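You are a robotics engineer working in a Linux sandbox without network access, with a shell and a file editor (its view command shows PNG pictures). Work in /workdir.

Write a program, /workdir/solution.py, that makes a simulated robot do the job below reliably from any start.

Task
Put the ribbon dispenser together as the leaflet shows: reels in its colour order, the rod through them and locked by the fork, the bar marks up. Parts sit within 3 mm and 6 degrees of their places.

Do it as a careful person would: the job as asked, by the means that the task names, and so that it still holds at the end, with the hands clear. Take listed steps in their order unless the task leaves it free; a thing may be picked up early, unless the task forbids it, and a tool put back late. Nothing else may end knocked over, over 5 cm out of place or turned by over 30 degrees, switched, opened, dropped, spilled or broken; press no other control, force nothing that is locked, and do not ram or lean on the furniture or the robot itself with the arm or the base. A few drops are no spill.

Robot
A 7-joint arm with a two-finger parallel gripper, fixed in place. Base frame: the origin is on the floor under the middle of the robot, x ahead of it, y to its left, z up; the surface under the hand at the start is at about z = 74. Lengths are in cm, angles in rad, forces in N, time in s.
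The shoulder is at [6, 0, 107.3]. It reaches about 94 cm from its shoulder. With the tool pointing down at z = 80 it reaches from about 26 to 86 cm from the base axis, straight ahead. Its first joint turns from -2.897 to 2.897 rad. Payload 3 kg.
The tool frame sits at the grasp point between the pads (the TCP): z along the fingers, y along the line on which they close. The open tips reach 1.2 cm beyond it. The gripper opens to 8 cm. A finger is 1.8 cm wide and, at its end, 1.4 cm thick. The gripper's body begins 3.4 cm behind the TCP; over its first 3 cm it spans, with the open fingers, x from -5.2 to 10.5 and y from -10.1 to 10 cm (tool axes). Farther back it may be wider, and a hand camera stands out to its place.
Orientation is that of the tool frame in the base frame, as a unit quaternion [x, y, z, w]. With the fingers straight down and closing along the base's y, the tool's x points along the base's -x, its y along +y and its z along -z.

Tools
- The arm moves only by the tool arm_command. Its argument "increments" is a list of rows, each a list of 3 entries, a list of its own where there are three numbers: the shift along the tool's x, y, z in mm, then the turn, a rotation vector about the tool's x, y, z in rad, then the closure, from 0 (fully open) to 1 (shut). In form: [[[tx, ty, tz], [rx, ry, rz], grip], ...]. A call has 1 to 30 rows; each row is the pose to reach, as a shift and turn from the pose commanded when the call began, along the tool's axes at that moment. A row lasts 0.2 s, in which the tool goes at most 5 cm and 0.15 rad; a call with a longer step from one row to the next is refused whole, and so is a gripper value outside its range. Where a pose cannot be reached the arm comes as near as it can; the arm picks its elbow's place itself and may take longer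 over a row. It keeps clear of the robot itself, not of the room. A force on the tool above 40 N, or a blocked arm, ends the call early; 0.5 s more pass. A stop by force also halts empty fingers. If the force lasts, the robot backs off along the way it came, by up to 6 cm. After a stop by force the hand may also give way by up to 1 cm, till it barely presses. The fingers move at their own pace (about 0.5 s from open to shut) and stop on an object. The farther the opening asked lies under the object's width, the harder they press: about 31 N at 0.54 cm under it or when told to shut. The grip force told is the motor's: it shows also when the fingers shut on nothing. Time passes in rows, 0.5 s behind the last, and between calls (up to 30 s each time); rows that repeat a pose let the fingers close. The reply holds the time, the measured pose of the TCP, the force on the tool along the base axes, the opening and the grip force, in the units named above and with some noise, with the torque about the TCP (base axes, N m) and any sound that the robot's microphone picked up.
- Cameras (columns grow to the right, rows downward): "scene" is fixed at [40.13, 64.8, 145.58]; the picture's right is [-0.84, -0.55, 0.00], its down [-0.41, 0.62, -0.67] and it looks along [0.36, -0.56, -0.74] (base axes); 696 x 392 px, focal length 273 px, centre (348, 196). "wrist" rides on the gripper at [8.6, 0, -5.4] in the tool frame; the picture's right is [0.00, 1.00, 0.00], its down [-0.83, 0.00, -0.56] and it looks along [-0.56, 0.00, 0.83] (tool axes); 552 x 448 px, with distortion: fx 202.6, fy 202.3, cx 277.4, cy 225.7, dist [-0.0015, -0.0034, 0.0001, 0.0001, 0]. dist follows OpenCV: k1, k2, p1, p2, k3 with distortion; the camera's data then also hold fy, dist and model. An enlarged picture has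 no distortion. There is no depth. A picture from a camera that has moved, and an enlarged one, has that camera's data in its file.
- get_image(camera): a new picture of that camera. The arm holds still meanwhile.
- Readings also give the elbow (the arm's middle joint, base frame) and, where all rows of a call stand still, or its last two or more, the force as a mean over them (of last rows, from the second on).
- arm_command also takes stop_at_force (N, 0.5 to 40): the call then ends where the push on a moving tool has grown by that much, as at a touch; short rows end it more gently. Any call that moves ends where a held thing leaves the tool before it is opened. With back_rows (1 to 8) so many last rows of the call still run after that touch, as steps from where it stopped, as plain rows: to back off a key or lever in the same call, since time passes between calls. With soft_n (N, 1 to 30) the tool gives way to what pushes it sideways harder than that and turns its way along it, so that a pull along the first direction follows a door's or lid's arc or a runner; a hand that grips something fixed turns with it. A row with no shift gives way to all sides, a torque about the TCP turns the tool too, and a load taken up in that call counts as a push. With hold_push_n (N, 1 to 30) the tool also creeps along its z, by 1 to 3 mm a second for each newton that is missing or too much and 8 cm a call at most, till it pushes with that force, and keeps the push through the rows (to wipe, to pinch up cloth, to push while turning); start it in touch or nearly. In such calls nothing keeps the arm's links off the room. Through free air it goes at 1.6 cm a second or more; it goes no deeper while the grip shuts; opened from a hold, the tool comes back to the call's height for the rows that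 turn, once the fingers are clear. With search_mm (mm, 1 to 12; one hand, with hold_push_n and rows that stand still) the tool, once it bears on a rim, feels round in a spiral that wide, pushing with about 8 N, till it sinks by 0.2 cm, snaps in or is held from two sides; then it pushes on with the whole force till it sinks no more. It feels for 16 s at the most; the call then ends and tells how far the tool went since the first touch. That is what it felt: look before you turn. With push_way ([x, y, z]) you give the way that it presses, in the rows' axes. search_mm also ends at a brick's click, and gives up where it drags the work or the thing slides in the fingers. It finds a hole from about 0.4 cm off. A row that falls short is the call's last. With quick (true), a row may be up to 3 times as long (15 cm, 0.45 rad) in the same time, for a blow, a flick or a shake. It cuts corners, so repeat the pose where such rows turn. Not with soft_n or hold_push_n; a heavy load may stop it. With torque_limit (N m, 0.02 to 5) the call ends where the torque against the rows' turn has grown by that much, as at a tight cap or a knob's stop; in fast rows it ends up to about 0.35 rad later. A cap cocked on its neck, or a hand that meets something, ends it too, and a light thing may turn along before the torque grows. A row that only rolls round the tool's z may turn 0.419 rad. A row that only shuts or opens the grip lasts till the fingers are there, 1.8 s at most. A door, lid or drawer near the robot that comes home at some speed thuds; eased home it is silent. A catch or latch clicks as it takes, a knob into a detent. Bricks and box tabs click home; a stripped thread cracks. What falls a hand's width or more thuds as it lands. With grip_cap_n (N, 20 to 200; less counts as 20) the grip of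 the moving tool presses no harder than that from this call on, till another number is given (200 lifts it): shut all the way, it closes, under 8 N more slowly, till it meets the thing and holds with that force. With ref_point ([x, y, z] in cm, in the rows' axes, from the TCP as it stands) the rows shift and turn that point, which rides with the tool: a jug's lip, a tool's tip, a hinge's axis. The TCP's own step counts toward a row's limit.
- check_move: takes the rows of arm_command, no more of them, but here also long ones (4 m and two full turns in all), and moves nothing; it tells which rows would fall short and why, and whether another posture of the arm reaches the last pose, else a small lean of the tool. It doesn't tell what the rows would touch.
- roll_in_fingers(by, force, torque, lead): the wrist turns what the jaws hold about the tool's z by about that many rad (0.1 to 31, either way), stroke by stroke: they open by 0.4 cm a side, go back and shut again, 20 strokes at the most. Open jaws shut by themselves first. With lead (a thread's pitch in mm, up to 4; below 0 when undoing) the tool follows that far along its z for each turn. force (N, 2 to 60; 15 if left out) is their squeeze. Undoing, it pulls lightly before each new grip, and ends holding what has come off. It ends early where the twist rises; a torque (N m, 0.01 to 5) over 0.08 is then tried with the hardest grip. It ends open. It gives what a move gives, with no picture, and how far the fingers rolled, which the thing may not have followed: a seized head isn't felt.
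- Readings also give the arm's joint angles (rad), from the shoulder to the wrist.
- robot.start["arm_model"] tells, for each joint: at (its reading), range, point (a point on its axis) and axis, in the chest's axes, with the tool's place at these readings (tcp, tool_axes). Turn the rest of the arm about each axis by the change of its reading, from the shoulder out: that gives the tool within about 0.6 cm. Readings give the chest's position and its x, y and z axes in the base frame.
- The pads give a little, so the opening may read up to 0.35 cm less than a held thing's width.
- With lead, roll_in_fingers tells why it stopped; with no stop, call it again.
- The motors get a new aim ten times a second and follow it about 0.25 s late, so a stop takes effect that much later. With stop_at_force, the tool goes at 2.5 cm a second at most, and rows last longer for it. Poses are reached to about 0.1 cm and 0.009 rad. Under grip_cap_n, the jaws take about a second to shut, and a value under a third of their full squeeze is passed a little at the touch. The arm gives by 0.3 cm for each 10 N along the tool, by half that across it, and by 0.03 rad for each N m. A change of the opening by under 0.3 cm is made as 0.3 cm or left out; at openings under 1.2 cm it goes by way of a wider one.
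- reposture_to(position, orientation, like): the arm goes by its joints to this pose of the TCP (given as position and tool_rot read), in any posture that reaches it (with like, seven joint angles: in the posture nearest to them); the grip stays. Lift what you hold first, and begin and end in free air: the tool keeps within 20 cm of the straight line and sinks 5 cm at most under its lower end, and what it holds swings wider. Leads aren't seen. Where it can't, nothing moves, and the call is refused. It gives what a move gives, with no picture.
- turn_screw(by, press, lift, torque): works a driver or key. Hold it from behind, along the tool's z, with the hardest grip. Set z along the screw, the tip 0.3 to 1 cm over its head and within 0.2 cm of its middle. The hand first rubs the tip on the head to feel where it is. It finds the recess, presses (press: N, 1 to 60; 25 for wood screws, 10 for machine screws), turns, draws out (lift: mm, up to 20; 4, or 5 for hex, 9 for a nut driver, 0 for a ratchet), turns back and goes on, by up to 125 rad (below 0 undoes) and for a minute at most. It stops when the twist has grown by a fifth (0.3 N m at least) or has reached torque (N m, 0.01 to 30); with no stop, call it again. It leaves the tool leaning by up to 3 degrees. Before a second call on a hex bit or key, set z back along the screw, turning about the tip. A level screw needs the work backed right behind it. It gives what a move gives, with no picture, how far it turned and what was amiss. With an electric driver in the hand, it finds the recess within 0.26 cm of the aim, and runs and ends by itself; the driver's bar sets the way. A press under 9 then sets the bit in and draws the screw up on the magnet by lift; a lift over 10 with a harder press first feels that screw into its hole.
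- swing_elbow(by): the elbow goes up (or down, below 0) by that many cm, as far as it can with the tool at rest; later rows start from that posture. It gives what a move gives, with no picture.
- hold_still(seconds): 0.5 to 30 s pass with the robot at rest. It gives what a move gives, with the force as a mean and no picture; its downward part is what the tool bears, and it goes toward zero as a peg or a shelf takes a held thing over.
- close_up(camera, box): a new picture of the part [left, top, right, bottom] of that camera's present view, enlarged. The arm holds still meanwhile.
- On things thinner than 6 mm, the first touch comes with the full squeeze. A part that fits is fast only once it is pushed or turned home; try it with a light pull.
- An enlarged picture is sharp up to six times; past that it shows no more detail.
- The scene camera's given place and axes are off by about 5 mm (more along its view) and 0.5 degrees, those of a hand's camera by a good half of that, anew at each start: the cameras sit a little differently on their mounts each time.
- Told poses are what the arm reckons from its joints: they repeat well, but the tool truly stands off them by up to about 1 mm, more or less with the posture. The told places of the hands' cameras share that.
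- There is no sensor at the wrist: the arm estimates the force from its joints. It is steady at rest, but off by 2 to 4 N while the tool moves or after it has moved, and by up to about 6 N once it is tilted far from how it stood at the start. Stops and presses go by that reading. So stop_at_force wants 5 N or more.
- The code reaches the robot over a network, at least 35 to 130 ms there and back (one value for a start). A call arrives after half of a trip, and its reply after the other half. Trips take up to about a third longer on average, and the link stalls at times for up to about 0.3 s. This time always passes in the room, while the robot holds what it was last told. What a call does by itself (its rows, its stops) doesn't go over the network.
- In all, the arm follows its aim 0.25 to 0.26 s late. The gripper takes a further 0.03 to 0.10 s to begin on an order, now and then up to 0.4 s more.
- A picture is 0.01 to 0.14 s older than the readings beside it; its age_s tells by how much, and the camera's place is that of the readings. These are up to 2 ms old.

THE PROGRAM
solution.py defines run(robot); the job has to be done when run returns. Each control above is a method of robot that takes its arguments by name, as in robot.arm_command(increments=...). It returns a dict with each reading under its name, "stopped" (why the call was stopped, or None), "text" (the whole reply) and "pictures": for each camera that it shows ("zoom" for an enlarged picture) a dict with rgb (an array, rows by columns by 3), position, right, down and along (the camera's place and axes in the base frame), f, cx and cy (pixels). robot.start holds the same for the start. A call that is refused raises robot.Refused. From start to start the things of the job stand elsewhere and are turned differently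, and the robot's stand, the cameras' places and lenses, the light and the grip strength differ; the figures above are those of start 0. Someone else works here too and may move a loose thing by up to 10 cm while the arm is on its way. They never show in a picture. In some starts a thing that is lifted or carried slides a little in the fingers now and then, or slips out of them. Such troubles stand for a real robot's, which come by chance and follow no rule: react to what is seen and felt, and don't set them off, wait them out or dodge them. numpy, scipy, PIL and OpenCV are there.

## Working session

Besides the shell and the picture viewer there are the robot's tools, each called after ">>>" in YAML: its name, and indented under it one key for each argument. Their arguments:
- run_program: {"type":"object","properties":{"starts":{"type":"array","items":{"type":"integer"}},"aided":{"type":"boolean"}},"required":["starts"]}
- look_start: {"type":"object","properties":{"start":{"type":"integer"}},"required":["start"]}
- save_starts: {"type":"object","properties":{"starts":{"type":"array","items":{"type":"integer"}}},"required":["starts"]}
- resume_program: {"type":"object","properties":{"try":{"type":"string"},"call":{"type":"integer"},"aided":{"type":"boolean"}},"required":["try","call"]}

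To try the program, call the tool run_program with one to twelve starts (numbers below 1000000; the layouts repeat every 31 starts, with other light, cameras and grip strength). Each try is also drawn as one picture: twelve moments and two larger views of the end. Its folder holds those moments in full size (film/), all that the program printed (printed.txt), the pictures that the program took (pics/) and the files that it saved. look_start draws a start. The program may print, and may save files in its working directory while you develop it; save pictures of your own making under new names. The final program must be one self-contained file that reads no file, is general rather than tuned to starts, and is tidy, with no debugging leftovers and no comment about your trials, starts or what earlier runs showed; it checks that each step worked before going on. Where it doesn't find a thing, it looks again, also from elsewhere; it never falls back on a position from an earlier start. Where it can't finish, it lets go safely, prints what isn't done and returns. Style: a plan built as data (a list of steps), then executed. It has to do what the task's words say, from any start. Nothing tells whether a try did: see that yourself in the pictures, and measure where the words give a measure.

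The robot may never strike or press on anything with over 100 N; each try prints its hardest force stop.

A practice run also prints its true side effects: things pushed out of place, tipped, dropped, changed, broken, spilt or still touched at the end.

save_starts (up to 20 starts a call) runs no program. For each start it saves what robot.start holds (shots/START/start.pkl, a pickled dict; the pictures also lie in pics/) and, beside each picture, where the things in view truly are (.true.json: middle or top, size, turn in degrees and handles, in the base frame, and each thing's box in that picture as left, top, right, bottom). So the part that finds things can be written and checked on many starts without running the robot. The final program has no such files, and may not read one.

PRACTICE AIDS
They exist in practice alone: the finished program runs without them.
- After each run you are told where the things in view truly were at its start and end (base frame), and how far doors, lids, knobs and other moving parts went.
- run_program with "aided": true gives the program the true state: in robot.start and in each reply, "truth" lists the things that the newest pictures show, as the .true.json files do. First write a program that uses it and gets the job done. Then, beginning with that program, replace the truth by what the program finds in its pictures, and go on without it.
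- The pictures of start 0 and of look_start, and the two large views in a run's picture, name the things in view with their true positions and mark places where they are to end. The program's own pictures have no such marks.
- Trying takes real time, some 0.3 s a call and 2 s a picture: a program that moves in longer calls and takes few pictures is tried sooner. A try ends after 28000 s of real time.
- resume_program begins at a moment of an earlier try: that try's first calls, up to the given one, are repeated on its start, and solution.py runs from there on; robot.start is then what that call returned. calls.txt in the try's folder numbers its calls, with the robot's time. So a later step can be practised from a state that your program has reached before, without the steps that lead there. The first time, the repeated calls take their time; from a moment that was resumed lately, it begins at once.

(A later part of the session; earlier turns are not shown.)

```bash
cd /workdir && wc -l src/*.py && cat src/40_arm.py
```

```text
   100 src/10_geom.py
   295 src/20_shapes.py
   130 src/25_kinds.py
   180 src/30_world.py
   263 src/40_arm.py
   236 src/50_view.py
   320 src/60_fit.py
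   317 src/70_look.py
   332 src/80_plan.py
   310 src/90_work.py
  2483 total
# -------------------------------------------------------------------------------------- arm

class Chain:
    """The arm's kinematics, from the model that the robot tells."""

    def __init__(self, start):
        model = start["arm_model"]
        chest = make_pose(start["chest position"], np.array(start["chest axes"]).T)
        self.told = np.array(model["at"])
        self.low, self.high = np.array(model["range"]).T + [[0.06], [-0.06]]
        self.low[3] = max(self.low[3], 0.6)
        self.points = moved(chest, model["point"])
        self.axes = unit(np.array(model["axis"]) @ chest[:3, :3].T)
        self.crosses = np.array([np.cross(np.eye(3), axis) for axis in self.axes])
        rotation = Rotation.from_matrix(chest[:3, :3] @ np.array(model["tool_axes"]).T)
        self.tool = make_pose(moved(chest, model["tcp"]), rotation.as_matrix())

    def links(self, joints):
        """The points and axes of the joints, and the tool's pose."""
        angles = (joints - self.told)[:, None, None]
        spins = (np.eye(3) + np.sin(angles) * self.crosses
                 + (1 - np.cos(angles)) * (self.crosses @ self.crosses))
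        rotation, offset, points, axes = np.eye(3), np.zeros(3), [], []
        for point, axis, spin in zip(self.points, self.axes, spins):
            points.append(rotation @ point + offset)
            axes.append(rotation @ axis)
            rotation = rotation @ spin
            offset = points[-1] - rotation @ point
        return np.array(points), np.array(axes), make_pose(offset, rotation) @ self.tool

    def solve(self, target, joints, free=np.ones(7)):
        """The joint angles near the given ones that reach a pose, or None."""
        for _ in range(25):
            points, axes, tool = self.links(joints)
            error = step_between(tool, target) * (1, 1, 1, 30, 30, 30)
            if np.abs(error).max() < 0.02:
                return joints
            slopes = np.c_[np.cross(axes, tool[:3, 3] - points), 30 * axes].T * free
            step = slopes.T @ np.linalg.solve(slopes @ slopes.T + np.eye(6), error)
            joints = np.clip(joints + step * min(1, 0.4 / np.abs(step).max()), self.low, self.high)
        return None

    def postures(self, target):
        """Postures that reach a pose, the plainest first."""
        way = target[:3, 3] - 20 * target[:3, 2] - self.points[0]
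        fold = 2 * np.arccos(np.clip((np.linalg.norm(way) - 7) / 76, 0.3, 0.9))
        lean = np.arccos(unit(way)[2]) - 0.55 * fold
        awkward = []
        for swivel, flip in itertools.product((0.0, -0.5, 0.5), (1, -1)):
            seed = np.array([np.radians(heading(way)) - swivel, lean, swivel, fold + 0.3, 0, 0, 0])
            seed = self._aim_wrist(seed, target, flip).clip(self.low, self.high)
            joints = self.solve(target, seed, np.arange(7) != 2)
            if joints is not None and self.strain(joints) < 0.8:
                yield joints
            elif joints is not None and self.strain(joints) < 2.2:
                awkward.append(joints)
        yield from sorted(awkward, key=self.strain)

    def _aim_wrist(self, joints, target, flip):
        def angle(start, end, axis):
            return np.arctan2(np.cross(start, end) @ axis, start @ end)

        axes, down = self.links(joints)[1], target[:3, 2]
        hinge = flip * unit(np.cross(axes[4], down))
        joints[4:6] = angle(axes[5], hinge, axes[4]), angle(axes[4], down, hinge)
        roll = angle(self.links(joints)[2][:3, 0], target[:3, 0], down)
        middle = (self.low[6] + self.high[6]) / 2
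        joints[6] = (roll - middle + np.pi) % (2 * np.pi) - np.pi + middle
        return joints

    def strain(self, joints):
        """How awkward a posture is: near the joints' limits, or with the wrist twisted."""
        slack = np.minimum(joints - self.low, self.high - joints)
        return 10 * np.sum((0.2 - slack).clip(0)) + 0.5 * abs(joints[4]) + abs(joints[2])

    def probes(self, joints):
        """Balls that cover the arm from the elbow to the gripper: their centres and radii."""
        points, axes, tool = self.links(joints)
        elbow, wrist, side, down = points[3], points[5], axes[5], tool[:3, 2]
        top = tool[:3, 3] - 20.7 * down
        bulge = wrist + 0.45 * (elbow - wrist) + 4 * side
        limbs = [(elbow - 5 * axes[3], elbow + 5 * axes[3], 7.0), (elbow, wrist, 6.2),
                 (bulge, wrist + 8 * side, 5.5), (wrist, top, 5.5),
                 (top + 6 * down, top - 4 * down, 4.8)]
        centres = [np.linspace(start, end, 7) for start, end, _ in limbs]
        return np.vstack(centres), np.repeat([radius for *_, radius in limbs], 7)


class Arm:
    """Moves the tool, and keeps its newest readings."""

    def __init__(self, robot, world):
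        self.robot, self.world, self.chain = robot, world, Chain(robot.start)
        self.closure = float(np.clip(1 - robot.start["grip_width"] / 8, 0, 1))
        self.refused = []    # postures to which the robot would not go
        self.random = np.random.default_rng(0)
        self._note(robot.start)

    def _note(self, reply):
        """Takes in the readings; False if the call was stopped."""
        world, self.reply, self.opening = self.world, reply, reply["grip_width"]
        self.joints = np.array(reply["joint angles"])
        self.pose = make_pose(reply["position"], Rotation.from_quat(reply["tool_rot"]).as_matrix())
        if world.held and (self.opening < 0.15 or "left the tool" in str(reply["stopped"])):
            lost = world.lose(self.pose)
            self.open(self.opening + 1)
            raise Trouble(f"the {lost.name} has slipped out of the fingers")
        return not reply["stopped"]

    def line(self, *poses, speed=20.0, **options):
        """Goes straight from pose to pose, easing in and out; False if it is stopped."""
        way, last = [], self.pose
        for pose in poses:
            distance, angle = apart(last, pose)
            count = int(1.57 * max(distance / (0.2 * speed), angle / 7.5)) + 1
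            step = step_between(last, pose)
            way += [nudged(last, step * np.sin(np.pi / 2 * (k + 1) / count) ** 2)
                    for k in range(count)]
            last = pose
        return self.follow(way + [last], **options)

    def follow(self, way, **options):
        for first in range(0, len(way), 30):
            part, rows = way[first:first + 30], []
            for pose in part:
                step = step_between(np.eye(4), inverse(self.pose) @ pose)
                rows.append([(10 * step[:3]).tolist(), step[3:].tolist(), self.closure])
            if not self._note(self.robot.arm_command(increments=rows, **options)):
                return False
        return True

    def feel(self, goal, force=7.0, care=(0.0, 0.8)):
        """Goes slowly to a pose; False if it meets something on the way.

        It goes slowest while its distance from the goal lies in the range of care."""
        (distance, angle), step = apart(self.pose, goal), step_between(self.pose, goal)
        left, way = distance + angle / 10, []
        while left > 0:
            left = max(left - (0.2 if care[0] <= left < care[1] + 0.5 else 0.5), 0)
            way.append(nudged(self.pose, step * (1 - left / (distance + angle / 10))))
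        return self.follow(way, stop_at_force=force)

    def feel_round(self, way):
        """Rubs what the hand holds round a rim till it sinks in, and pushes it on that way."""
        self.follow([self.pose] * 3, hold_push_n=8, search_mm=4,
                    push_way=(way @ self.pose[:3, :3]).tolist())

    def open(self, width):
        """Sets the fingers' opening; 0 shuts them with their full squeeze."""
        self.closure = float(np.clip(1 - width / 8, 0, 1))
        self.follow([self.pose] * 3)

    def shut_on(self, width):
        """Shuts the fingers on a thing of about this width, meeting it gently."""
        for stage in (width + 0.4, width - 0.1, 0):
            self.open(stage)

    def room(self, tool, joints):
        """The least room that the arm, the hand and its load have in this posture."""
        return min(self.hand_room(tool), self.arm_room(joints))

    def hand_room(self, tool):
        world = self.world
        room = world.hand_gap(tool, self.opening)
        return min(room, world.thing_gap(world.held, tool @ world.grip)) if world.held else room

    def arm_room(self, joints, skip=()):
        return self.world.gap(*self.chain.probes(joints), (self.world["column"], *skip))

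    def posture(self, *poses, skip=()):
        """A posture at the first pose from which the arm can go on to the others, or None."""
        for joints in self.chain.postures(poses[0]):
            way = self._track(joints, poses[0], poses[1:], 6.0)
            if way is not None and self._is_allowed(joints) and all(
                    self.arm_room(angles, skip) > 0.3 for _, angles in [(poses[0], joints)] + way):
                return joints
        return None

    def _is_allowed(self, joints):
        return all(np.abs(joints - other).max() > 0.12 for other in self.refused)

    def _track(self, joints, start, poses, spacing=2.0):
        """The poses and postures along straight lines, or None where the arm can't follow."""
        way = []
        for pose in list(along_path([start, *poses], spacing))[1:]:
            joints = self.chain.solve(pose, joints)
            if joints is None:
                return None
            way.append((pose, joints))
        return way

    def travel(self, goal, joints=None):
        """Takes the tool through free air to a pose, by a way that keeps clear of everything."""
        joints = self.posture(goal) if joints is None else joints
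        if joints is None:
            raise Trouble("a pose is out of reach")
        need = min(1.5, self.room(self.pose, self.joints), self.room(goal, joints)) - 0.2
        distance, angle = apart(self.pose, goal)
        way = self._track(self.joints, self.pose, [goal]) if distance < 25 and angle < 30 else None
        if way is not None and np.abs((way or [(goal, joints)])[-1][1] - joints).max() < 0.35 \
                and all(self.room(*point) > need for point in way):
            arrived = self.line(goal)
        else:
            arrived = self._swing(goal, joints, need)
        if not arrived:
            raise Trouble(f"the arm was stopped on its way: {self.reply['stopped']}")

    def _swing(self, goal, joints, need):
        """Rises and draws back as far as needed, swings by the joints, and comes down."""
        def detour(pose, lift, pull):
            inward = unit((self.world.hub - pose[:3, 3]) * (1, 1, 0))
            poses = [raised(pose, lift), shift(*(pull * inward)) @ raised(pose, lift)]
            return [each for each, length in zip(poses, (lift, pull)) if length > 0.1]

        top = max(self.pose[2, 3], goal[2, 3])
        choices = itertools.product((0, 3, 7, 12, 20), (0, 8, 18), (0, 8, 18))
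        for lift, pull, push in sorted(choices, key=lambda c: 3 * c[0] + c[1] + c[2]):
            leaving = detour(self.pose, max(lift, min(top - self.pose[2, 3], 2 * lift)), pull)
            coming = detour(goal, max(lift, min(top - goal[2, 3], 2 * lift)), push)
            out = self._track(self.joints, self.pose, leaving)
            back = self._track(joints, goal, coming)
            if out is None or back is None:
                continue
            start, end = (out or [(self.pose, self.joints)])[-1], (back or [(goal, joints)])[-1]
            if self._can_swing(start[1], end[1], need) \
                    and all(self.room(*point) > need for point in out + back):
                return ((not leaving or self.line(*leaving)) and self._reposture(*end)
                        and (not coming or self.line(*coming[-2::-1], goal)))
        for share, spread in itertools.product((0.5, 0.2, 0.8), np.linspace(0.1, 0.5, 40)):
            via = self.joints + share * (joints - self.joints) + self.random.normal(0, spread, 7)
            via = via.clip(self.chain.low, self.chain.high)
            if self._can_swing(self.joints, via, need) and self._can_swing(via, joints, need):
                return (self._reposture(self.chain.links(via)[2], via)
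                        and self._reposture(goal, joints))
        raise Trouble("there is no clear way to a pose")

    def _can_swing(self, start, end, need):
        """Whether there is room all along the way from one posture to another."""
        count = int(np.abs((end - start) * (4, 4, 2, 4, 2, 2, 1)).max() / 0.15) + 2
        arc = list(np.linspace(start, end, count))
        return all(map(self._is_allowed, arc[3:])) and all(
            self.room(self.chain.links(angles)[2], angles) > need
            for angles in arc[count // 2::-3] + arc[count // 2::3] + arc)

    def _reposture(self, goal, joints, stride=1.0):
        """Goes to a posture in strides, and in shorter ones if the robot refuses one."""
        count = int(np.abs((joints - self.joints) * (1, 1, 1, 1, 1, 1, 0.3)).max() / stride) + 1
        for angles in np.linspace(self.joints, joints, count + 1)[1:]:
            pose = goal if np.allclose(angles, joints) else self.chain.links(angles)[2]
            try:
                reply = self.robot.reposture_to(
                    position=pose[:3, 3].tolist(), like=angles.tolist(),
                    orientation=Rotation.from_matrix(pose[:3, :3]).as_quat().tolist())
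            except self.robot.Refused as refusal:
                if stride > 0.2:
                    return self._reposture(goal, joints, 0.4 * stride)
                self.refused = [angles, *self.refused[:3]]
                raise Trouble(f"a move was refused: {refusal}") from refusal
            if not self._note(reply):
                return False
        return True
```

```bash
cd /workdir && cat src/90_work.py
```

```text
# ---------------------------------------------------------------------------------- working

class Fitter:
    """Does the steps of the plan.

    A step returns True once it has seen that its aim is met; till then it does one thing
    toward it at each call."""

    def __init__(self, robot):
        self.world = World()
        self.arm = Arm(robot, self.world)
        self.camera = Camera(robot, self.arm)
        self.lookout = Lookout(self.world, self.arm, self.camera)
        self.planner = Planner(self.world, self.arm)
        self.parts = []      # the things that are to be fitted, in the leaflet's order
        self.grip = None     # how the held thing was taken
        self.pushed = []     # a part for each time it was pushed since it was last taken

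    def survey(self):
        things = [thing for thing in self.world.things.values() if thing.kind]
        self.lookout.overview()
        self.lookout.take_stock([thing for thing in things if thing.kind.level])
        self.lookout.calibrate()
        self.lookout.take_stock([thing for thing in things if thing.kind is not DISPENSER])
        return True

    def read_leaflet(self):
        for name, seat in build_seats(self.lookout.read_order()).items():
            self.world[name].seat = seat
            self.parts.append(self.world[name])
        return True

    def make_room(self):
        """Turns the dispenser if the rod or the hand could not get to it as it stands."""
        arm, dispenser = self.arm, self.world["dispenser"]
        parts = [part for part in self.parts if part.host is None]
        if dispenser.pose is not None and self.planner.has_room(parts):
            return True
        views = self.lookout.find(dispenser)
        move = self.planner.to_swivel(parts)
        if move is None:
            print("The dispenser can't be turned to a better place; going on as it stands.")
            return True
        (hover, hold, *path), joints = move
        arm.open(4)
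        arm.travel(hover, joints)
        self.lookout.confirm(dispenser, views)
        if arm.feel(hold):
            arm.open(0)
            arm.follow([raised(pose, 0.2) for pose in along_path([hold, *path], 0.8)] + path[-1:])
            arm.open(4)
            dispenser.pose = arm.pose @ inverse(hold) @ dispenser.pose
        arm.line(raised(arm.pose, HOVER))
        self.lookout.find(dispenser)
        return False

    def install(self, part):
        """Brings a part to its seat."""
        world, planner = self.world, self.planner
        if part.host and self._is_locked(part):
            return True
        if world.held:
            self._carry_on(world.held is part)
            return False
        views = self._inspect(part)
        (out, aside, _), presses = world.misses(part), self.pushed.count(part)
        guided = world.is_guided(part, 0.7, 4.5) and out < max(part.seat.releases) + 1.5
        sunk = out < (0.25 if presses else 0.15)
        if guided and sunk and (aside < 0.2 or part.kind in REELS.values()):
            part.ride_on(world["dispenser"])
            return True
        if guided and not sunk and presses < 2:
            self._press(part)
        elif self._is_locked(part):
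            raise Trouble(f"the {part.name} is out of its place, and locked there")
        elif move := planner.to_seat(part):
            self._take(part, views, *move[:2])
            self._insert(move[2])
        elif move := planner.to_table(part):
            self._take(part, views, *move[:2])
            self._set_down(move[2])
        else:
            self._slide(part, views)
        return False

    def centre(self, reel):
        """Moves a reel along the rod to the middle of its cradle."""
        arm, dispenser = self.arm, self.world["dispenser"]
        views = self._inspect(reel)
        if not self.world.is_guided(reel, 0.8, 6) or self.world.misses(reel)[0] > 0.4:
            raise Trouble(f"the {reel.name} is not on the rod")

        def offset():
            return reel.seat.pose[0, 3] - moved(inverse(dispenser.pose), reel.centre)[0]

        if abs(offset()) < min(0.13 + 0.03 * self.pushed.count(reel), 0.25):
            reel.ride_on(dispenser)
            return True
        self.pushed.append(reel)
        move = self.planner.to_seat(reel)
        if move is None:
            raise Trouble(f"there is no way to get at the {reel.name}")
        self._grasp(reel, views, *move[:2])
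        arm.feel(shift(*(offset() * dispenser.pose[:3, 0] + 0.08 * Z)) @ arm.pose, 12)
        self._withdraw(move[1])
        return False

    def finish(self):
        """Lets go of what the hand holds, and takes the hand away."""
        arm, world = self.arm, self.world
        if world.held:
            with suppress(Trouble):
                self._carry_on(False)
        if world.held:
            arm.feel(raised(arm.pose, world.table_top - arm.pose[2, 3]), 5)
            self._withdraw(Stance([], arm.opening + 1, Z, 0))
        if world.hub is not None:
            self.lookout.stand_off(world.hub, 40, heading(world.hub))
        return True

    # Ways of handling a part

    def _inspect(self, part):
        """Finds a part, and gives the pictures."""
        dispenser = self.world["dispenser"]
        if dispenser.pose is None:
            self.lookout.find(dispenser)
        part.ride_on(None)
        views = self.lookout.find(part)
        if dispenser.pose is None:
            raise Trouble("the dispenser is no longer where it was")
        return views

    def _is_locked(self, part):
        """Whether the rod goes through a part, or the fork holds it."""
        locks = [self.world["rod"], self.world["fork"]]
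        return any(lock.host for lock in locks if self.parts.index(lock) > self.parts.index(part))

    def _grasp(self, part, views, grip, stance):
        arm, world, planned = self.arm, self.world, part.pose
        arm.open(stance.opening)
        arm.travel(stance.path[0], stance.joints)
        self.lookout.confirm(part, views)
        wanted = part.pose @ inverse(planned) @ stance.tool
        tool = raised(wanted, max(0, stance.tool[2, 3] + 0.08 - stance.room - wanted[2, 3]))
        if arm.line(shift(*(HOVER * stance.out)) @ tool):
            arm.feel(tool)
        arrived = apart(arm.pose, tool)[0] < 0.25
        if arrived:
            arm.shut_on(grip.width)
        if not arrived or abs(arm.opening + 0.05 - grip.width) > 0.33:
            self._withdraw(stance)
            raise Trouble(f"the fingers didn't close on the {part.name}")
        world.held, self.grip = part, grip
        world.grip = inverse(tool) @ wanted @ inverse(grip.tool)

    def _take(self, part, views, grip, stance):
        """Grasps a part and lifts it; if it sticks in its seat, it is drawn out of that first."""
        arm = self.arm
        part.not_by.append(stance.tool)
        self._grasp(part, views, grip, stance)
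        self.pushed = [other for other in self.pushed if other is not part]
        tool, path = arm.pose, [arm.pose]
        if part.kind is ROD and self.world.is_guided(part, 2.5, 12):
            frame = self.world["dispenser"].pose
            hole = moved(frame, (np.mean(THIN_WALL), 0, AXIS_HEIGHT))
            level = nudged(tool, np.r_[0, 0, 0, np.cross(part.pose[:3, 0], frame[:3, 0])], hole)
            length = part.seat.entry + 1 - self.world.misses(part)[0]
            path += [level, shift(*(length * frame[:3, 0])) @ level]
        for pose in (*path[1:], raised(path[-1], HOVER)):
            if not arm.feel(pose, 9, care=(HOVER - 1, HOVER - 0.5)):
                arm.feel(raised(arm.pose, tool[2, 3] - arm.pose[2, 3]))
                self._withdraw(stance)
                raise Trouble(f"the {part.name} is caught")
        part.not_by.clear()

    def _withdraw(self, stance):
        if self.world.held:
            self.world.release(self.arm.pose)
        self.arm.open(stance.opening)
        self.arm.line(shift(*(HOVER * stance.out)) @ self.arm.pose, speed=8)

    def _carry_on(self, to_seat):
        """Goes on with a thing that is in the hand already: to its seat, or else to the table."""
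        thing = self.world.held
        to_seat = to_seat and self.grip.seats
        self.grip = Grip(inverse(self.world.grip), self.grip.width, 0, False)
        if to_seat and (stance := self.planner.on_to_seat(thing, self.grip)):
            self._insert(stance)
        else:
            self._set_down(self.planner.on_to_table(thing, self.grip))

    def _set_down(self, stance):
        arm = self.arm
        arm.travel(stance.path[0], stance.joints)
        for _ in range(3):   # a stop that comes too early may have been no touch
            arm.feel(raised(stance.tool, -1.0), 6, care=(0, 1.5))
            if arm.pose[2, 3] < stance.tool[2, 3] + 0.3:
                break
        self._withdraw(stance)

    def _insert(self, stance):
        arm, world, dispenser = self.arm, self.world, self.world["dispenser"]
        part, seat = world.held, world.held.seat
        _, over, outside, inside = (inverse(dispenser.pose) @ pose @ inverse(self.grip.tool)
                                    for pose in stance.path)
        release = (inside[:3, 3] - seat.pose[:3, 3]) @ seat.way

        def tool(pose, wiggles=0):
            return dispenser.pose @ nudged(pose @ inverse(world.grip), wiggles * seat.wiggle)

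        def is_in():
            part.pose = arm.pose @ world.grip
            return world.misses(part)[0] < max(seat.releases) + 0.5

        arm.travel(stance.path[0], stance.joints)
        view = self.camera.take()
        self.lookout.check_grip(view)
        self.lookout.check_dispenser(view)
        slid, turned = apart(inverse(world.grip), self.grip.tool)
        if slid > 0.4 or turned > 8:
            raise Trouble(f"the {part.name} has slid in the fingers")
        arm.line(tool(over), tool(outside), speed=10)
        view = self.camera.enlarge(np.vstack([moved(dispenser.pose @ pose, part.shape.corners)
                                              for pose in (outside, seat.pose)]))
        self.lookout.check_grip(view, 0.6)
        if seat.way[2]:
            align(dispenser, [view], world.known(dispenser), 0.03 * LEVEL, 0.24)
        beyond = 0.2 * (release == 0)
        rim = seat.entry - release + beyond
        for wiggles in (0, 1, -1, 2, -2):
            arm.line(tool(outside, wiggles), speed=8)
            arm.feel(tool(shift(*(-beyond * seat.way)) @ inside, wiggles), care=(rim - 1.8, rim))
            if not is_in() and seat.way[2]:
                arm.feel_round(-seat.way)
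            if is_in():
                return self._withdraw(stance)
            arm.line(tool(outside, wiggles), speed=8)
        arm.line(tool(over), speed=8)
        raise Trouble(f"the {part.name} doesn't go in")

    def _press(self, part):
        arm, dispenser = self.arm, self.world["dispenser"]
        force = 20 if part in self.pushed else 8
        self.pushed.append(part)
        (hover, start, home), joints = self.planner.to_press(part)
        arm.travel(hover, joints)
        arm.open(0)
        self.lookout.check_dispenser(self.camera.take())
        beyond = shift(*(-0.04 * force * dispenser.pose[:3, :3] @ part.seat.way)) @ home
        if arm.feel(start):
            arm.feel(beyond, force, care=(0, 1.5))
            part.pose = shift(*(arm.pose - home)[:3, 3]) @ dispenser.pose @ part.seat.pose
        arm.line(start, hover, speed=8)

    def _slide(self, thing, views):
        """Draws a thing along under the fingertips."""
        arm = self.arm
        (hover, start, end), joints = self.planner.to_slide(thing)
        thing.slid_from.append(thing.centre)
        arm.open(0)
        arm.travel(hover, joints)
        self.lookout.confirm(thing, views)
        if not arm.feel(raised(start, -0.5), 5, care=(0, 1.2)):
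            first, slide = arm.pose, (end - start)[:3, 3]
            way = list(along_path([first, shift(*slide) @ first], 0.6))
            arm.follow(way[:1] * 2 + way, hold_push_n=5, push_way=(-first[2, :3]).tolist())
            thing.pose = shift(*(arm.pose - first)[:2, 3]) @ thing.pose
        arm.line(raised(arm.pose, HOVER), speed=8)


TRIES = 20   # how often a step is called before it is given up
ROUNDS = 3   # how often the plan is gone through, checking what is done and doing what is not


def execute(steps):
    """Does the steps in turn; gives those that are left undone."""
    for number, (words, step, *arguments) in enumerate(steps):
        told = set()
        for _ in range(TRIES):
            try:
                if step(*arguments):
                    break
            except Exception as trouble:   # also a refused call must not leave the hand loaded
                if str(trouble) not in told:
                    print(f"{words}: {trouble}")
                told.add(str(trouble))
        else:
            return steps[number:]
    return []


def run(robot):
    fitter = Fitter(robot)
    undone = execute([("look over the table", fitter.survey),
                      ("read the leaflet", fitter.read_leaflet)])
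    if undone:
        undone.append(("put the dispenser together",))
    else:
        reels = [part for part in fitter.parts if part.kind in REELS.values()]
        fitting = [(f"fit the {part.name}", fitter.install, part) for part in fitter.parts]
        plan = [("make room round the dispenser", fitter.make_room), *fitting[:-3],
                ("make room for the rod", fitter.make_room), *fitting[-3:],
                *((f"centre the {reel.name}", fitter.centre, reel) for reel in reels)]
        for _ in range(ROUNDS):
            undone = execute(plan)
            if not undone:
                break
    undone += execute([("take the hand away", fitter.finish)])
    print("Not done: " + "; ".join(step[0] for step in undone) if undone else "Done.")
```

```bash
cd /workdir && cat hook.py && cat lg.sh && cat build.py && ls runs | tail -30 && sed -n 28,36p runs/024_start72/calls.txt | cut -c1-250
```

```text
import pickle,time,traceback,os
_run=run
def run(robot):
    np.set_printoptions(precision=2,suppress=True,linewidth=200)
    f=open('log.txt','w'); S=dict(n=0,t=0,truth=[],F=None); snaps=[]; T0=time.time()
    def log(*a): print('%4d %5.0f'%(S['n'],S['t']),*a,file=f,flush=True)
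    class Proxy:
        start=robot.start; Refused=robot.Refused
        def __getattr__(s,name):
            def call(**k):
                r=getattr(robot,name)(**k); S['n']+=1; S['t']=r.get('time_s',S['t'])
                if name in('get_image','close_up'):
                    T=r.get('truth') or []; S['truth']=T['things'] if isinstance(T,dict) else T
                    F=S['F']; W=F.world; r['pictures']['zoom' if name=='close_up' else 'wrist']['n']=S['n']
                    snaps.append(dict(n=S['n'],opening=F.arm.opening,pose=F.arm.pose,joints=F.arm.joints,held=W.held and W.held.name,grip=W.grip,error=F.camera.error,offset=F.camera.offset,wood=F.camera.wood,poses={t.name:t.pose for t in W.things.values() if t.kind},hosts=[t.name for t in W.things.values() if t.host],truth=S['truth'],pic={k:v for k,v in r['pictures']['zoom' if name=='close_up' else 'wrist'].items() if k!='rgb'}))
                if r.get('stopped'): log('     stopped:',r['stopped'][:90],r['position'],r['ft_force'])
                return r
            return call
    def err(t,pose=None):
        pose=t.pose if pose is None else pose
        if pose is None: return 'None'
        key={'divi':'divider','disp':'n disp'}.get(t.name[:4],'n reel' if 'reel' in t.name else t.name)
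        c=moved(pose,t.shape.centre); cand=[x for x in S['truth'] if key in x['name']]
        if not cand: return str(c)
        x=min(cand,key=lambda x:np.linalg.norm(c-x['centre'])); return '%s err%s'%(c,c-x['centre'])
    def wrap(cls,name,after=None,before=None):
        g=getattr(cls,name)
        def w(s,*a,**k):
            if before and (m:=before(s,*a,**k)): log(m)
            try: r=g(s,*a,**k)
            except Trouble as e:
                if not hasattr(e,'seen'): log('!!',name,e); e.seen=1
                raise
            except Exception as e:
                if not hasattr(e,'seen'): log('!!! CRASH',traceback.format_exc()); e.seen=1
                raise
            if after:
                m=after(s,r,*a,**k)
                if m: log(m)
            return r
        setattr(cls,name,w)
    def st(x): t=x.tool; return '%.0f/%.0f r%.2f'%(np.degrees(np.arcsin(-t[2,0])),np.degrees(np.arcsin(t[2,1])),x.room)
    def q(s,r,t,v,e): S['q']='q%.2f(e%.2f)'%(r,e.share); S.setdefault('qs',[]).append((round(r,2),round(e.share,2)))
    def loc(s,r,t,v,*a):
        qs=S.pop('qs',[]); b='q%.2f(e%.2f)/%d'%(*max(qs or [(0,0)]),len(qs)); S['b']=b
        return None if r else '  not located %s %s in %s'%(t.name,b,[x.picture.get('n') for x in v][:3])
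    wrap(Lookout,'quality',q)
    wrap(Lookout,'find',lambda s,r,t:'  find %s %s %s %s'%(t.name,err(t),S.get('fb'),[x.picture.get('n') for x in r]))
    wrap(Lookout,'review',before=lambda s,*a:S.update(fb=S['b']))
    wrap(Lookout,'close_views',lambda s,r,t:S.update(qs=[]))
    wrap(Lookout,'locate',loc)
    wrap(Lookout,'confirm',lambda s,r,t,v:'  confirm %s %s'%(err(t),S['q']))
    def g(s,r,v,*a):
        d=step_between(inverse(S['F'].grip.tool),s.world.grip); return '  grip %s %s %s %s'%(d[:3],np.degrees(d[3:]).round(1),S['q'],err(s.world.held).split('err')[-1])
    wrap(Lookout,'check_grip',g)
    wrap(Lookout,'check_dispenser',lambda s,r,*a:'  disp %s yaw %.2f %s'%(s.world['dispenser'].pose[:3,3],heading(s.world['dispenser'].pose[:3,0]),S['q']))
    wrap(Lookout,'calibrate',lambda s,r:'calibrated %s table %.2f'%(step_between(SAME,s.camera.error)*(1,1,1,57,57,57),s.world.table_top))
    wrap(Lookout,'take_stock',lambda s,r,t:'stock, missing %s'%[x.name for x in t if x.pose is None])
    wrap(Lookout,'read_order',lambda s,r:'order %s'%r)
    def mis(s,t):
        r=s.world.misses(t); return '  misses %s %s'%(np.array(r),(inverse(s.world['dispenser'].pose)@t.pose)[:3,3]-t.seat.pose[:3,3]) if r[1]<3 else None
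    wrap(Fitter,'_inspect',lambda s,r,t:mis(s,t))
    wrap(Fitter,'install',before=lambda s,t:'INSTALL '+t.name)
    wrap(Arm,'feel_round',lambda s,r,w:'  felt round %s %s'%(s.reply['position'],s.reply['text'][:200].replace('\n',' ')),lambda s,w:'  feel round %s'%s.reply['position'])
    wrap(Fitter,'_take',lambda s,r,*a,**k:'  took %.2f'%s.arm.opening,lambda s,t,v,g,x,**k:'  take w%.2f c%.1f %s'%(g.width,g.cost,st(x)))
    wrap(Fitter,'_insert',before=lambda s,x:'  insert '+st(x))
    wrap(Fitter,'_set_down',before=lambda s,x:'  set down %s %s'%(st(x),x.tool[:3,3]))
    wrap(Fitter,'centre',before=lambda s,t:'CENTRE '+t.name)
    for n in('_press','_slide','make_room','finish','survey'): wrap(Fitter,n,before=lambda s,*a,n=n:'  '+n)
    if 'extra' in globals(): extra(S,log,wrap)
    init=Fitter.__init__
    def keep(s,r): S['F']=s; init(s,r)
    Fitter.__init__=keep
    try: _run(Proxy())
    except Exception: log(traceback.format_exc()); print(traceback.format_exc()[-600:])
    W=S['F'].world
    try:
        T=robot.get_image(camera='wrist').get('truth') or []; T=T['things'] if isinstance(T,dict) else T
        T2=robot.get_image(camera='scene').get('truth') or []; T2=T2['things'] if isinstance(T2,dict) else T2
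        T=T+T2
        if T:
            D=[x for x in T if x['name']=='ribbon dispenser'][0]; fr=shift(*D['centre'])@turn('z',D['yaw'])@shift(*-DISPENSER.shape.centre)
            if fr[:3,0]@W['dispenser'].pose[:3,0]<0: fr=shift(*D['centre'])@turn('z',D['yaw']+180)@shift(*-DISPENSER.shape.centre)
            out=[]
            for p in S['F'].parts:
                key={'divi':'divider'}.get(p.name[:4],'n reel' if 'reel' in p.name else p.name); c=moved(fr@p.seat.pose,p.shape.centre)
                d=min([np.linalg.norm(c-x['centre']) for x in T if key in x['name']] or [-1]); out.append('%s %.2f'%(p.name[:3],d))
            print('END',', '.join(out)); log('END',', '.join(out))
    except Exception: print(traceback.format_exc()[-300:])
    pickle.dump(dict(snaps=snaps,world={T.name:(T.pose,None if T.kind else [s.corners for s in T.shape.solids]) for T in W.things.values()}),open('snaps.pkl','wb'))
    print('calls',S['n'],'pictures',len(snaps),'robot s',round(S['t']),'real s',round(time.time()-T0))
#!/bin/bash
# lg.sh run from to : log lines between two call numbers
sed 's/the force on the tool changed by as much as was asked; the commanded po/force/; s/stopped: stopped in/stop/' runs/$1/log.txt | awk -v a=$2 -v b=${3:-99999} '$1>=a && $1<=b' | cut -c1-140 | tr -s ' '
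"""build.py [extra files...]: joins src/*.py (+ dev extras) into solution.py and prog.py (importable, no extras)"""
import glob,sys
core=''.join(open(f).read() for f in sorted(glob.glob('src/*.py'))).rstrip()+'\n'
open('prog.py','w').write(core)
if '--only' not in sys.argv:
    open('solution.py','w').write(core+''.join('\n\n'+open(f).read() for f in sys.argv[1:]))
021_start39
021_start40
021_start49
024_start101
024_start106
024_start111
024_start112
024_start66
024_start70
024_start72
024_start73
024_start76
024_start79
024_start95
024_start96
025_start72
026_start72
027_start72
028_start62
028_start63
028_start65
028_start67
028_start68
028_start69
028_start71
028_start74
028_start75
028_start77
028_start78
028_start80
28 83.4 s arm_command
29 85.8 s reposture_to
30 85.9 s close_up
31 86.9 s arm_command
32 90.0 s arm_command
33 91.0 s arm_command
34 93.8 s arm_command
35 96.0 s reposture_to
36 96.0 s get_image
```

```bash
cd /workdir && for r in 028_start62 028_start63; do grep -B2 -A3 "left the tool" runs/$r/log.txt | cut -c1-170 | head -40; done; ./lg.sh 024_start72 26 40
```

```text
 460   860   take w1.80 c0.0 0/0 r0.90
 463   866   confirm [ 51.96 -12.06  74.69] err[ 0.06  0.14 -0.01] q0.63(e0.80)
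 467   873      stopped: stopped in row 3: the held thing left the tool; the commanded pose is now the measured one [51.95, -12.06, 76.11] [2.6, 1.0, -0.6]
 469   877   took 1.69
 471   880 DROPPED bar [43.42 -3.79 80.79]
 471   880 !! install dropped
--
 476   887   take w1.80 c0.0 -0/0 r0.90
 479   895   confirm [43.99 -3.7  74.69] err[ 0.09  0.1  -0.01] q0.50(e0.71)
 483   902      stopped: stopped in row 3: the held thing left the tool; the commanded pose is now the measured one [43.99, -3.73, 76.2] [1.4, 0.4, -0.8]
 485   906   took 1.69
 485   906   insert -0/-0 r0.20
 489   912   grip [ 0.  0. -0.] [ 0.  -0.1 -0.2] q0.50(e0.71) [0.07 0.18 0.03]
  25    77   take w6.70 c0.0 0/0 r0.65
  28    84   confirm [80.41 -4.96 76.83] err[ 0.01 -0.06  0.03] q0.75(e0.87)
  32    91      stopped: stopped in row 3: the held thing left the tool; the commanded pose is now the measured one [80.47, -4.97, 78.38] [0.9, 0.3, 0.0]
  34    95   took 6.61
  34    95   insert 0/0 r0.45
  36    97   grip [-0.    0.01  0.04] [ 0.6  1.5 -0. ] q0.75(e0.87) [ 0.1  -0.07 -0.01]
--
  51   122   take w6.70 c0.0 -1/-0 r0.65
  54   130   confirm [80.46 -8.45 76.83] err[ 0.06 -0.05  0.03] q0.75(e0.87)
  58   138      stopped: stopped in row 3: the held thing left the tool; the commanded pose is now the measured one [80.41, -8.45, 78.34] [0.7, -0.1, -0.6]
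  60   142   took 6.61
  62   145 DROPPED divider 2 [82.55  1.78 85.07]
  62   145 !! install dropped
--
  66   150   take w4.00 c1.1 -0/-0 r0.10
  69   161   confirm [82.42  3.66 74.21] err[ 0.02 -0.04  0.01] q0.69(e0.86)
  73   168      stopped: stopped in row 3: the held thing left the tool; the commanded pose is now the measured one [80.25, 2.77, 75.32] [-0.3, 0.9, -0.8]
  75   171   took 3.88
  75   171   set down 0/0 r0.10 [40.72 33.59 75.31]
  80   181      stopped: stopped in row 15: the force on the tool changed by as much as was asked; the commanded po [40.67, 33.57, 75.33] [-0.5, -0.4, 1.0]
--
 113   235   take w6.70 c0.0 0/0 r0.65
 116   240   confirm [38.45 34.47 76.01] err[ 0.05 -0.03  0.01] q0.47(e0.84)
 120   248      stopped: stopped in row 3: the held thing left the tool; the commanded pose is now the measured one [38.52, 34.42, 77.58] [-0.9, -1.3, -0.4]
 122   252   took 6.61
 122   252   insert 0/0 r0.45
 125   257   grip [-0.01  0.01  0.07] [ 0.4  0.7 -0.1] q0.47(e0.84) [ 0.   -0.02 -0.01]
--
 140   282   take w6.70 c0.0 0/-0 r0.65
 143   290   confirm [ 80.51 -11.95  76.82] err[ 0.01 -0.05  0.02] q0.76(e0.88)
 147   297      stopped: stopped in row 3: the held thing left the tool; the commanded pose is now the measured one [80.55, -12.01, 78.32] [-0.3, -0.6, 0.4]
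 149   301   took 6.61
 151   303 DROPPED divider 3 [ 77.24 -12.45  83.76]
 151   303 !! install dropped
--
 210   412   take w6.70 c0.0 0/-0 r0.65
 213   420   confirm [ 80.54 -15.44  76.8 ] err[ 0.04 -0.04 -0.  ] q0.80(e0.90)
 217   427      stopped: stopped in row 3: the held thing left the tool; the commanded pose is now the measured one [80.56, -15.45, 78.31] [-1.3, -0.9, 0.4]
 219   431   took 6.61
 221   434 DROPPED divider 4 [75.35 -9.88 83.35]
 27 80 find divider 1 [64.06 45.58 76.76] err[-0.04 0.08 -0.04] q0.35(e0.59)/5 [25, 27]
 27 80 take w6.70 c0.0 1/-0 r0.65
 30 86 confirm [64.04 45.55 76.76] err[-0.06 0.05 -0.04] q0.67(e0.82)
 33 91 stop row 2: the force on the tool passed its limit at 55 N (the readings are from af [64.04, 45.54, 78.26] [-0.6, 0.8, -0.6]
 34 94 took 6.63
 34 94 insert -0/-0 r0.45
 36 96 grip [-0.06 -0.01 -0.09] [ 1.5 0.4 -0.1] q0.52(e0.75) [ 0. 0.05 -0. ]
 36 96 disp [38.87 44.75 73.97] yaw 147.52 q0.35(e0.61)
 38 98 grip [-0.04 -0. -0.1 ] [1.7 0.2 0.1] q0.48(e0.74) [-0.09 0.04 -0.01]
 40 101 stop row 6: forces [43.27, 42.03, 80.53] [-0.8, 1.1, 0.1]
 40 101 feel round [43.27, 42.03, 80.53]
```

```bash
cd /workdir && cat > solution.py <<'E'
def run(robot):
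    print(robot.start["grip_width"])
    for w in (6.4, 0):
        r = robot.arm_command(increments=[[[0,0,0],[0,0,0],1-w/8]]*3)
        print(w, r["stopped"], r["grip_width"], r["grip_force"], r["ft_force"], r["time_s"])
E
```

```text
(no output)
```

>>> resume_program:
  try: "024_start72"
  call: 32
  aided: true

```text
start 72: the program ran to its end; ended at 93 s after 2 calls; force stops 0; side effects: rd divider0 is still touched; picture: runs/029_start72/film.png
truly, at the start (base frame, cm): ribbon dispenser middle [40.0, 45.4, 77.2], turned 147.0 degrees; ribbon reel middle [23.1, 64.8, 77.2], turned -45.0 degrees; ribbon reel middle [34.0, 67.5, 77.2], turned -45.0 degrees; ribbon reel middle [19.1, 82.0, 75.1], turned -27.0 degrees; ribbon reel middle [19.0, 68.9, 77.2], turned -45.0 degrees; ribbon reel middle [29.9, 71.6, 77.2], turned -45.0 degrees; reel divider middle [64.1, 45.5, 76.8], turned -38.0 degrees; reel divider middle [66.8, 43.3, 76.8], turned -38.0 degrees; reel divider middle [69.6, 41.2, 76.8], turned -38.0 degrees; reel divider middle [72.3, 39.0, 76.8], turned -38.0 degrees; reel rod middle [66.3, 30.1, 76.8], turned -38.0 degrees; locking fork middle [75.8, 36.2, 77.4], turned -38.0 degrees; measuring bar middle [55.5, 28.1, 74.7], turned -54.0 degrees; purple ribbon reel middle [27.2, 60.7, 77.2], turned -45.0 degrees
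truly, at the end (base frame, cm): ribbon dispenser middle [40.0, 45.4, 77.2], turned 147.0 degrees; ribbon reel middle [23.1, 64.8, 77.2], turned -45.0 degrees; ribbon reel middle [34.0, 67.5, 77.2], turned -45.0 degrees; ribbon reel middle [19.1, 82.0, 75.1], turned -27.0 degrees; ribbon reel middle [19.0, 68.9, 77.2], turned -45.0 degrees; ribbon reel middle [29.9, 71.6, 77.2], turned -45.0 degrees; reel divider middle [64.1, 45.5, 77.0], turned -38.0 degrees; reel divider middle [67.0, 43.6, 76.8], turned -39.0 degrees; reel divider middle [69.7, 41.3, 76.8], turned -39.0 degrees; reel divider middle [72.3, 39.0, 76.8], turned -39.0 degrees; reel rod middle [66.3, 30.3, 76.8], turned -39.0 degrees; measuring bar middle [55.5, 28.1, 74.7], turned -54.0 degrees; parts board middle [69.8, 35.8, 75.6], turned -39.0 degrees; dispenser leaflet middle [81.0, 56.7, 87.3], turned -48.0 degrees; sample bouquet middle [54.4, 83.4, 85.1], turned -45.0 degrees; purple ribbon reel middle [27.2, 60.7, 77.2], turned -45.0 degrees
7.99
6.4 None 6.7 21.4 [-1.1, 0.3, -0.6] 91.4
0 None 6.66 40.8 [-1.3, 0.2, -0.8] 92.7
```

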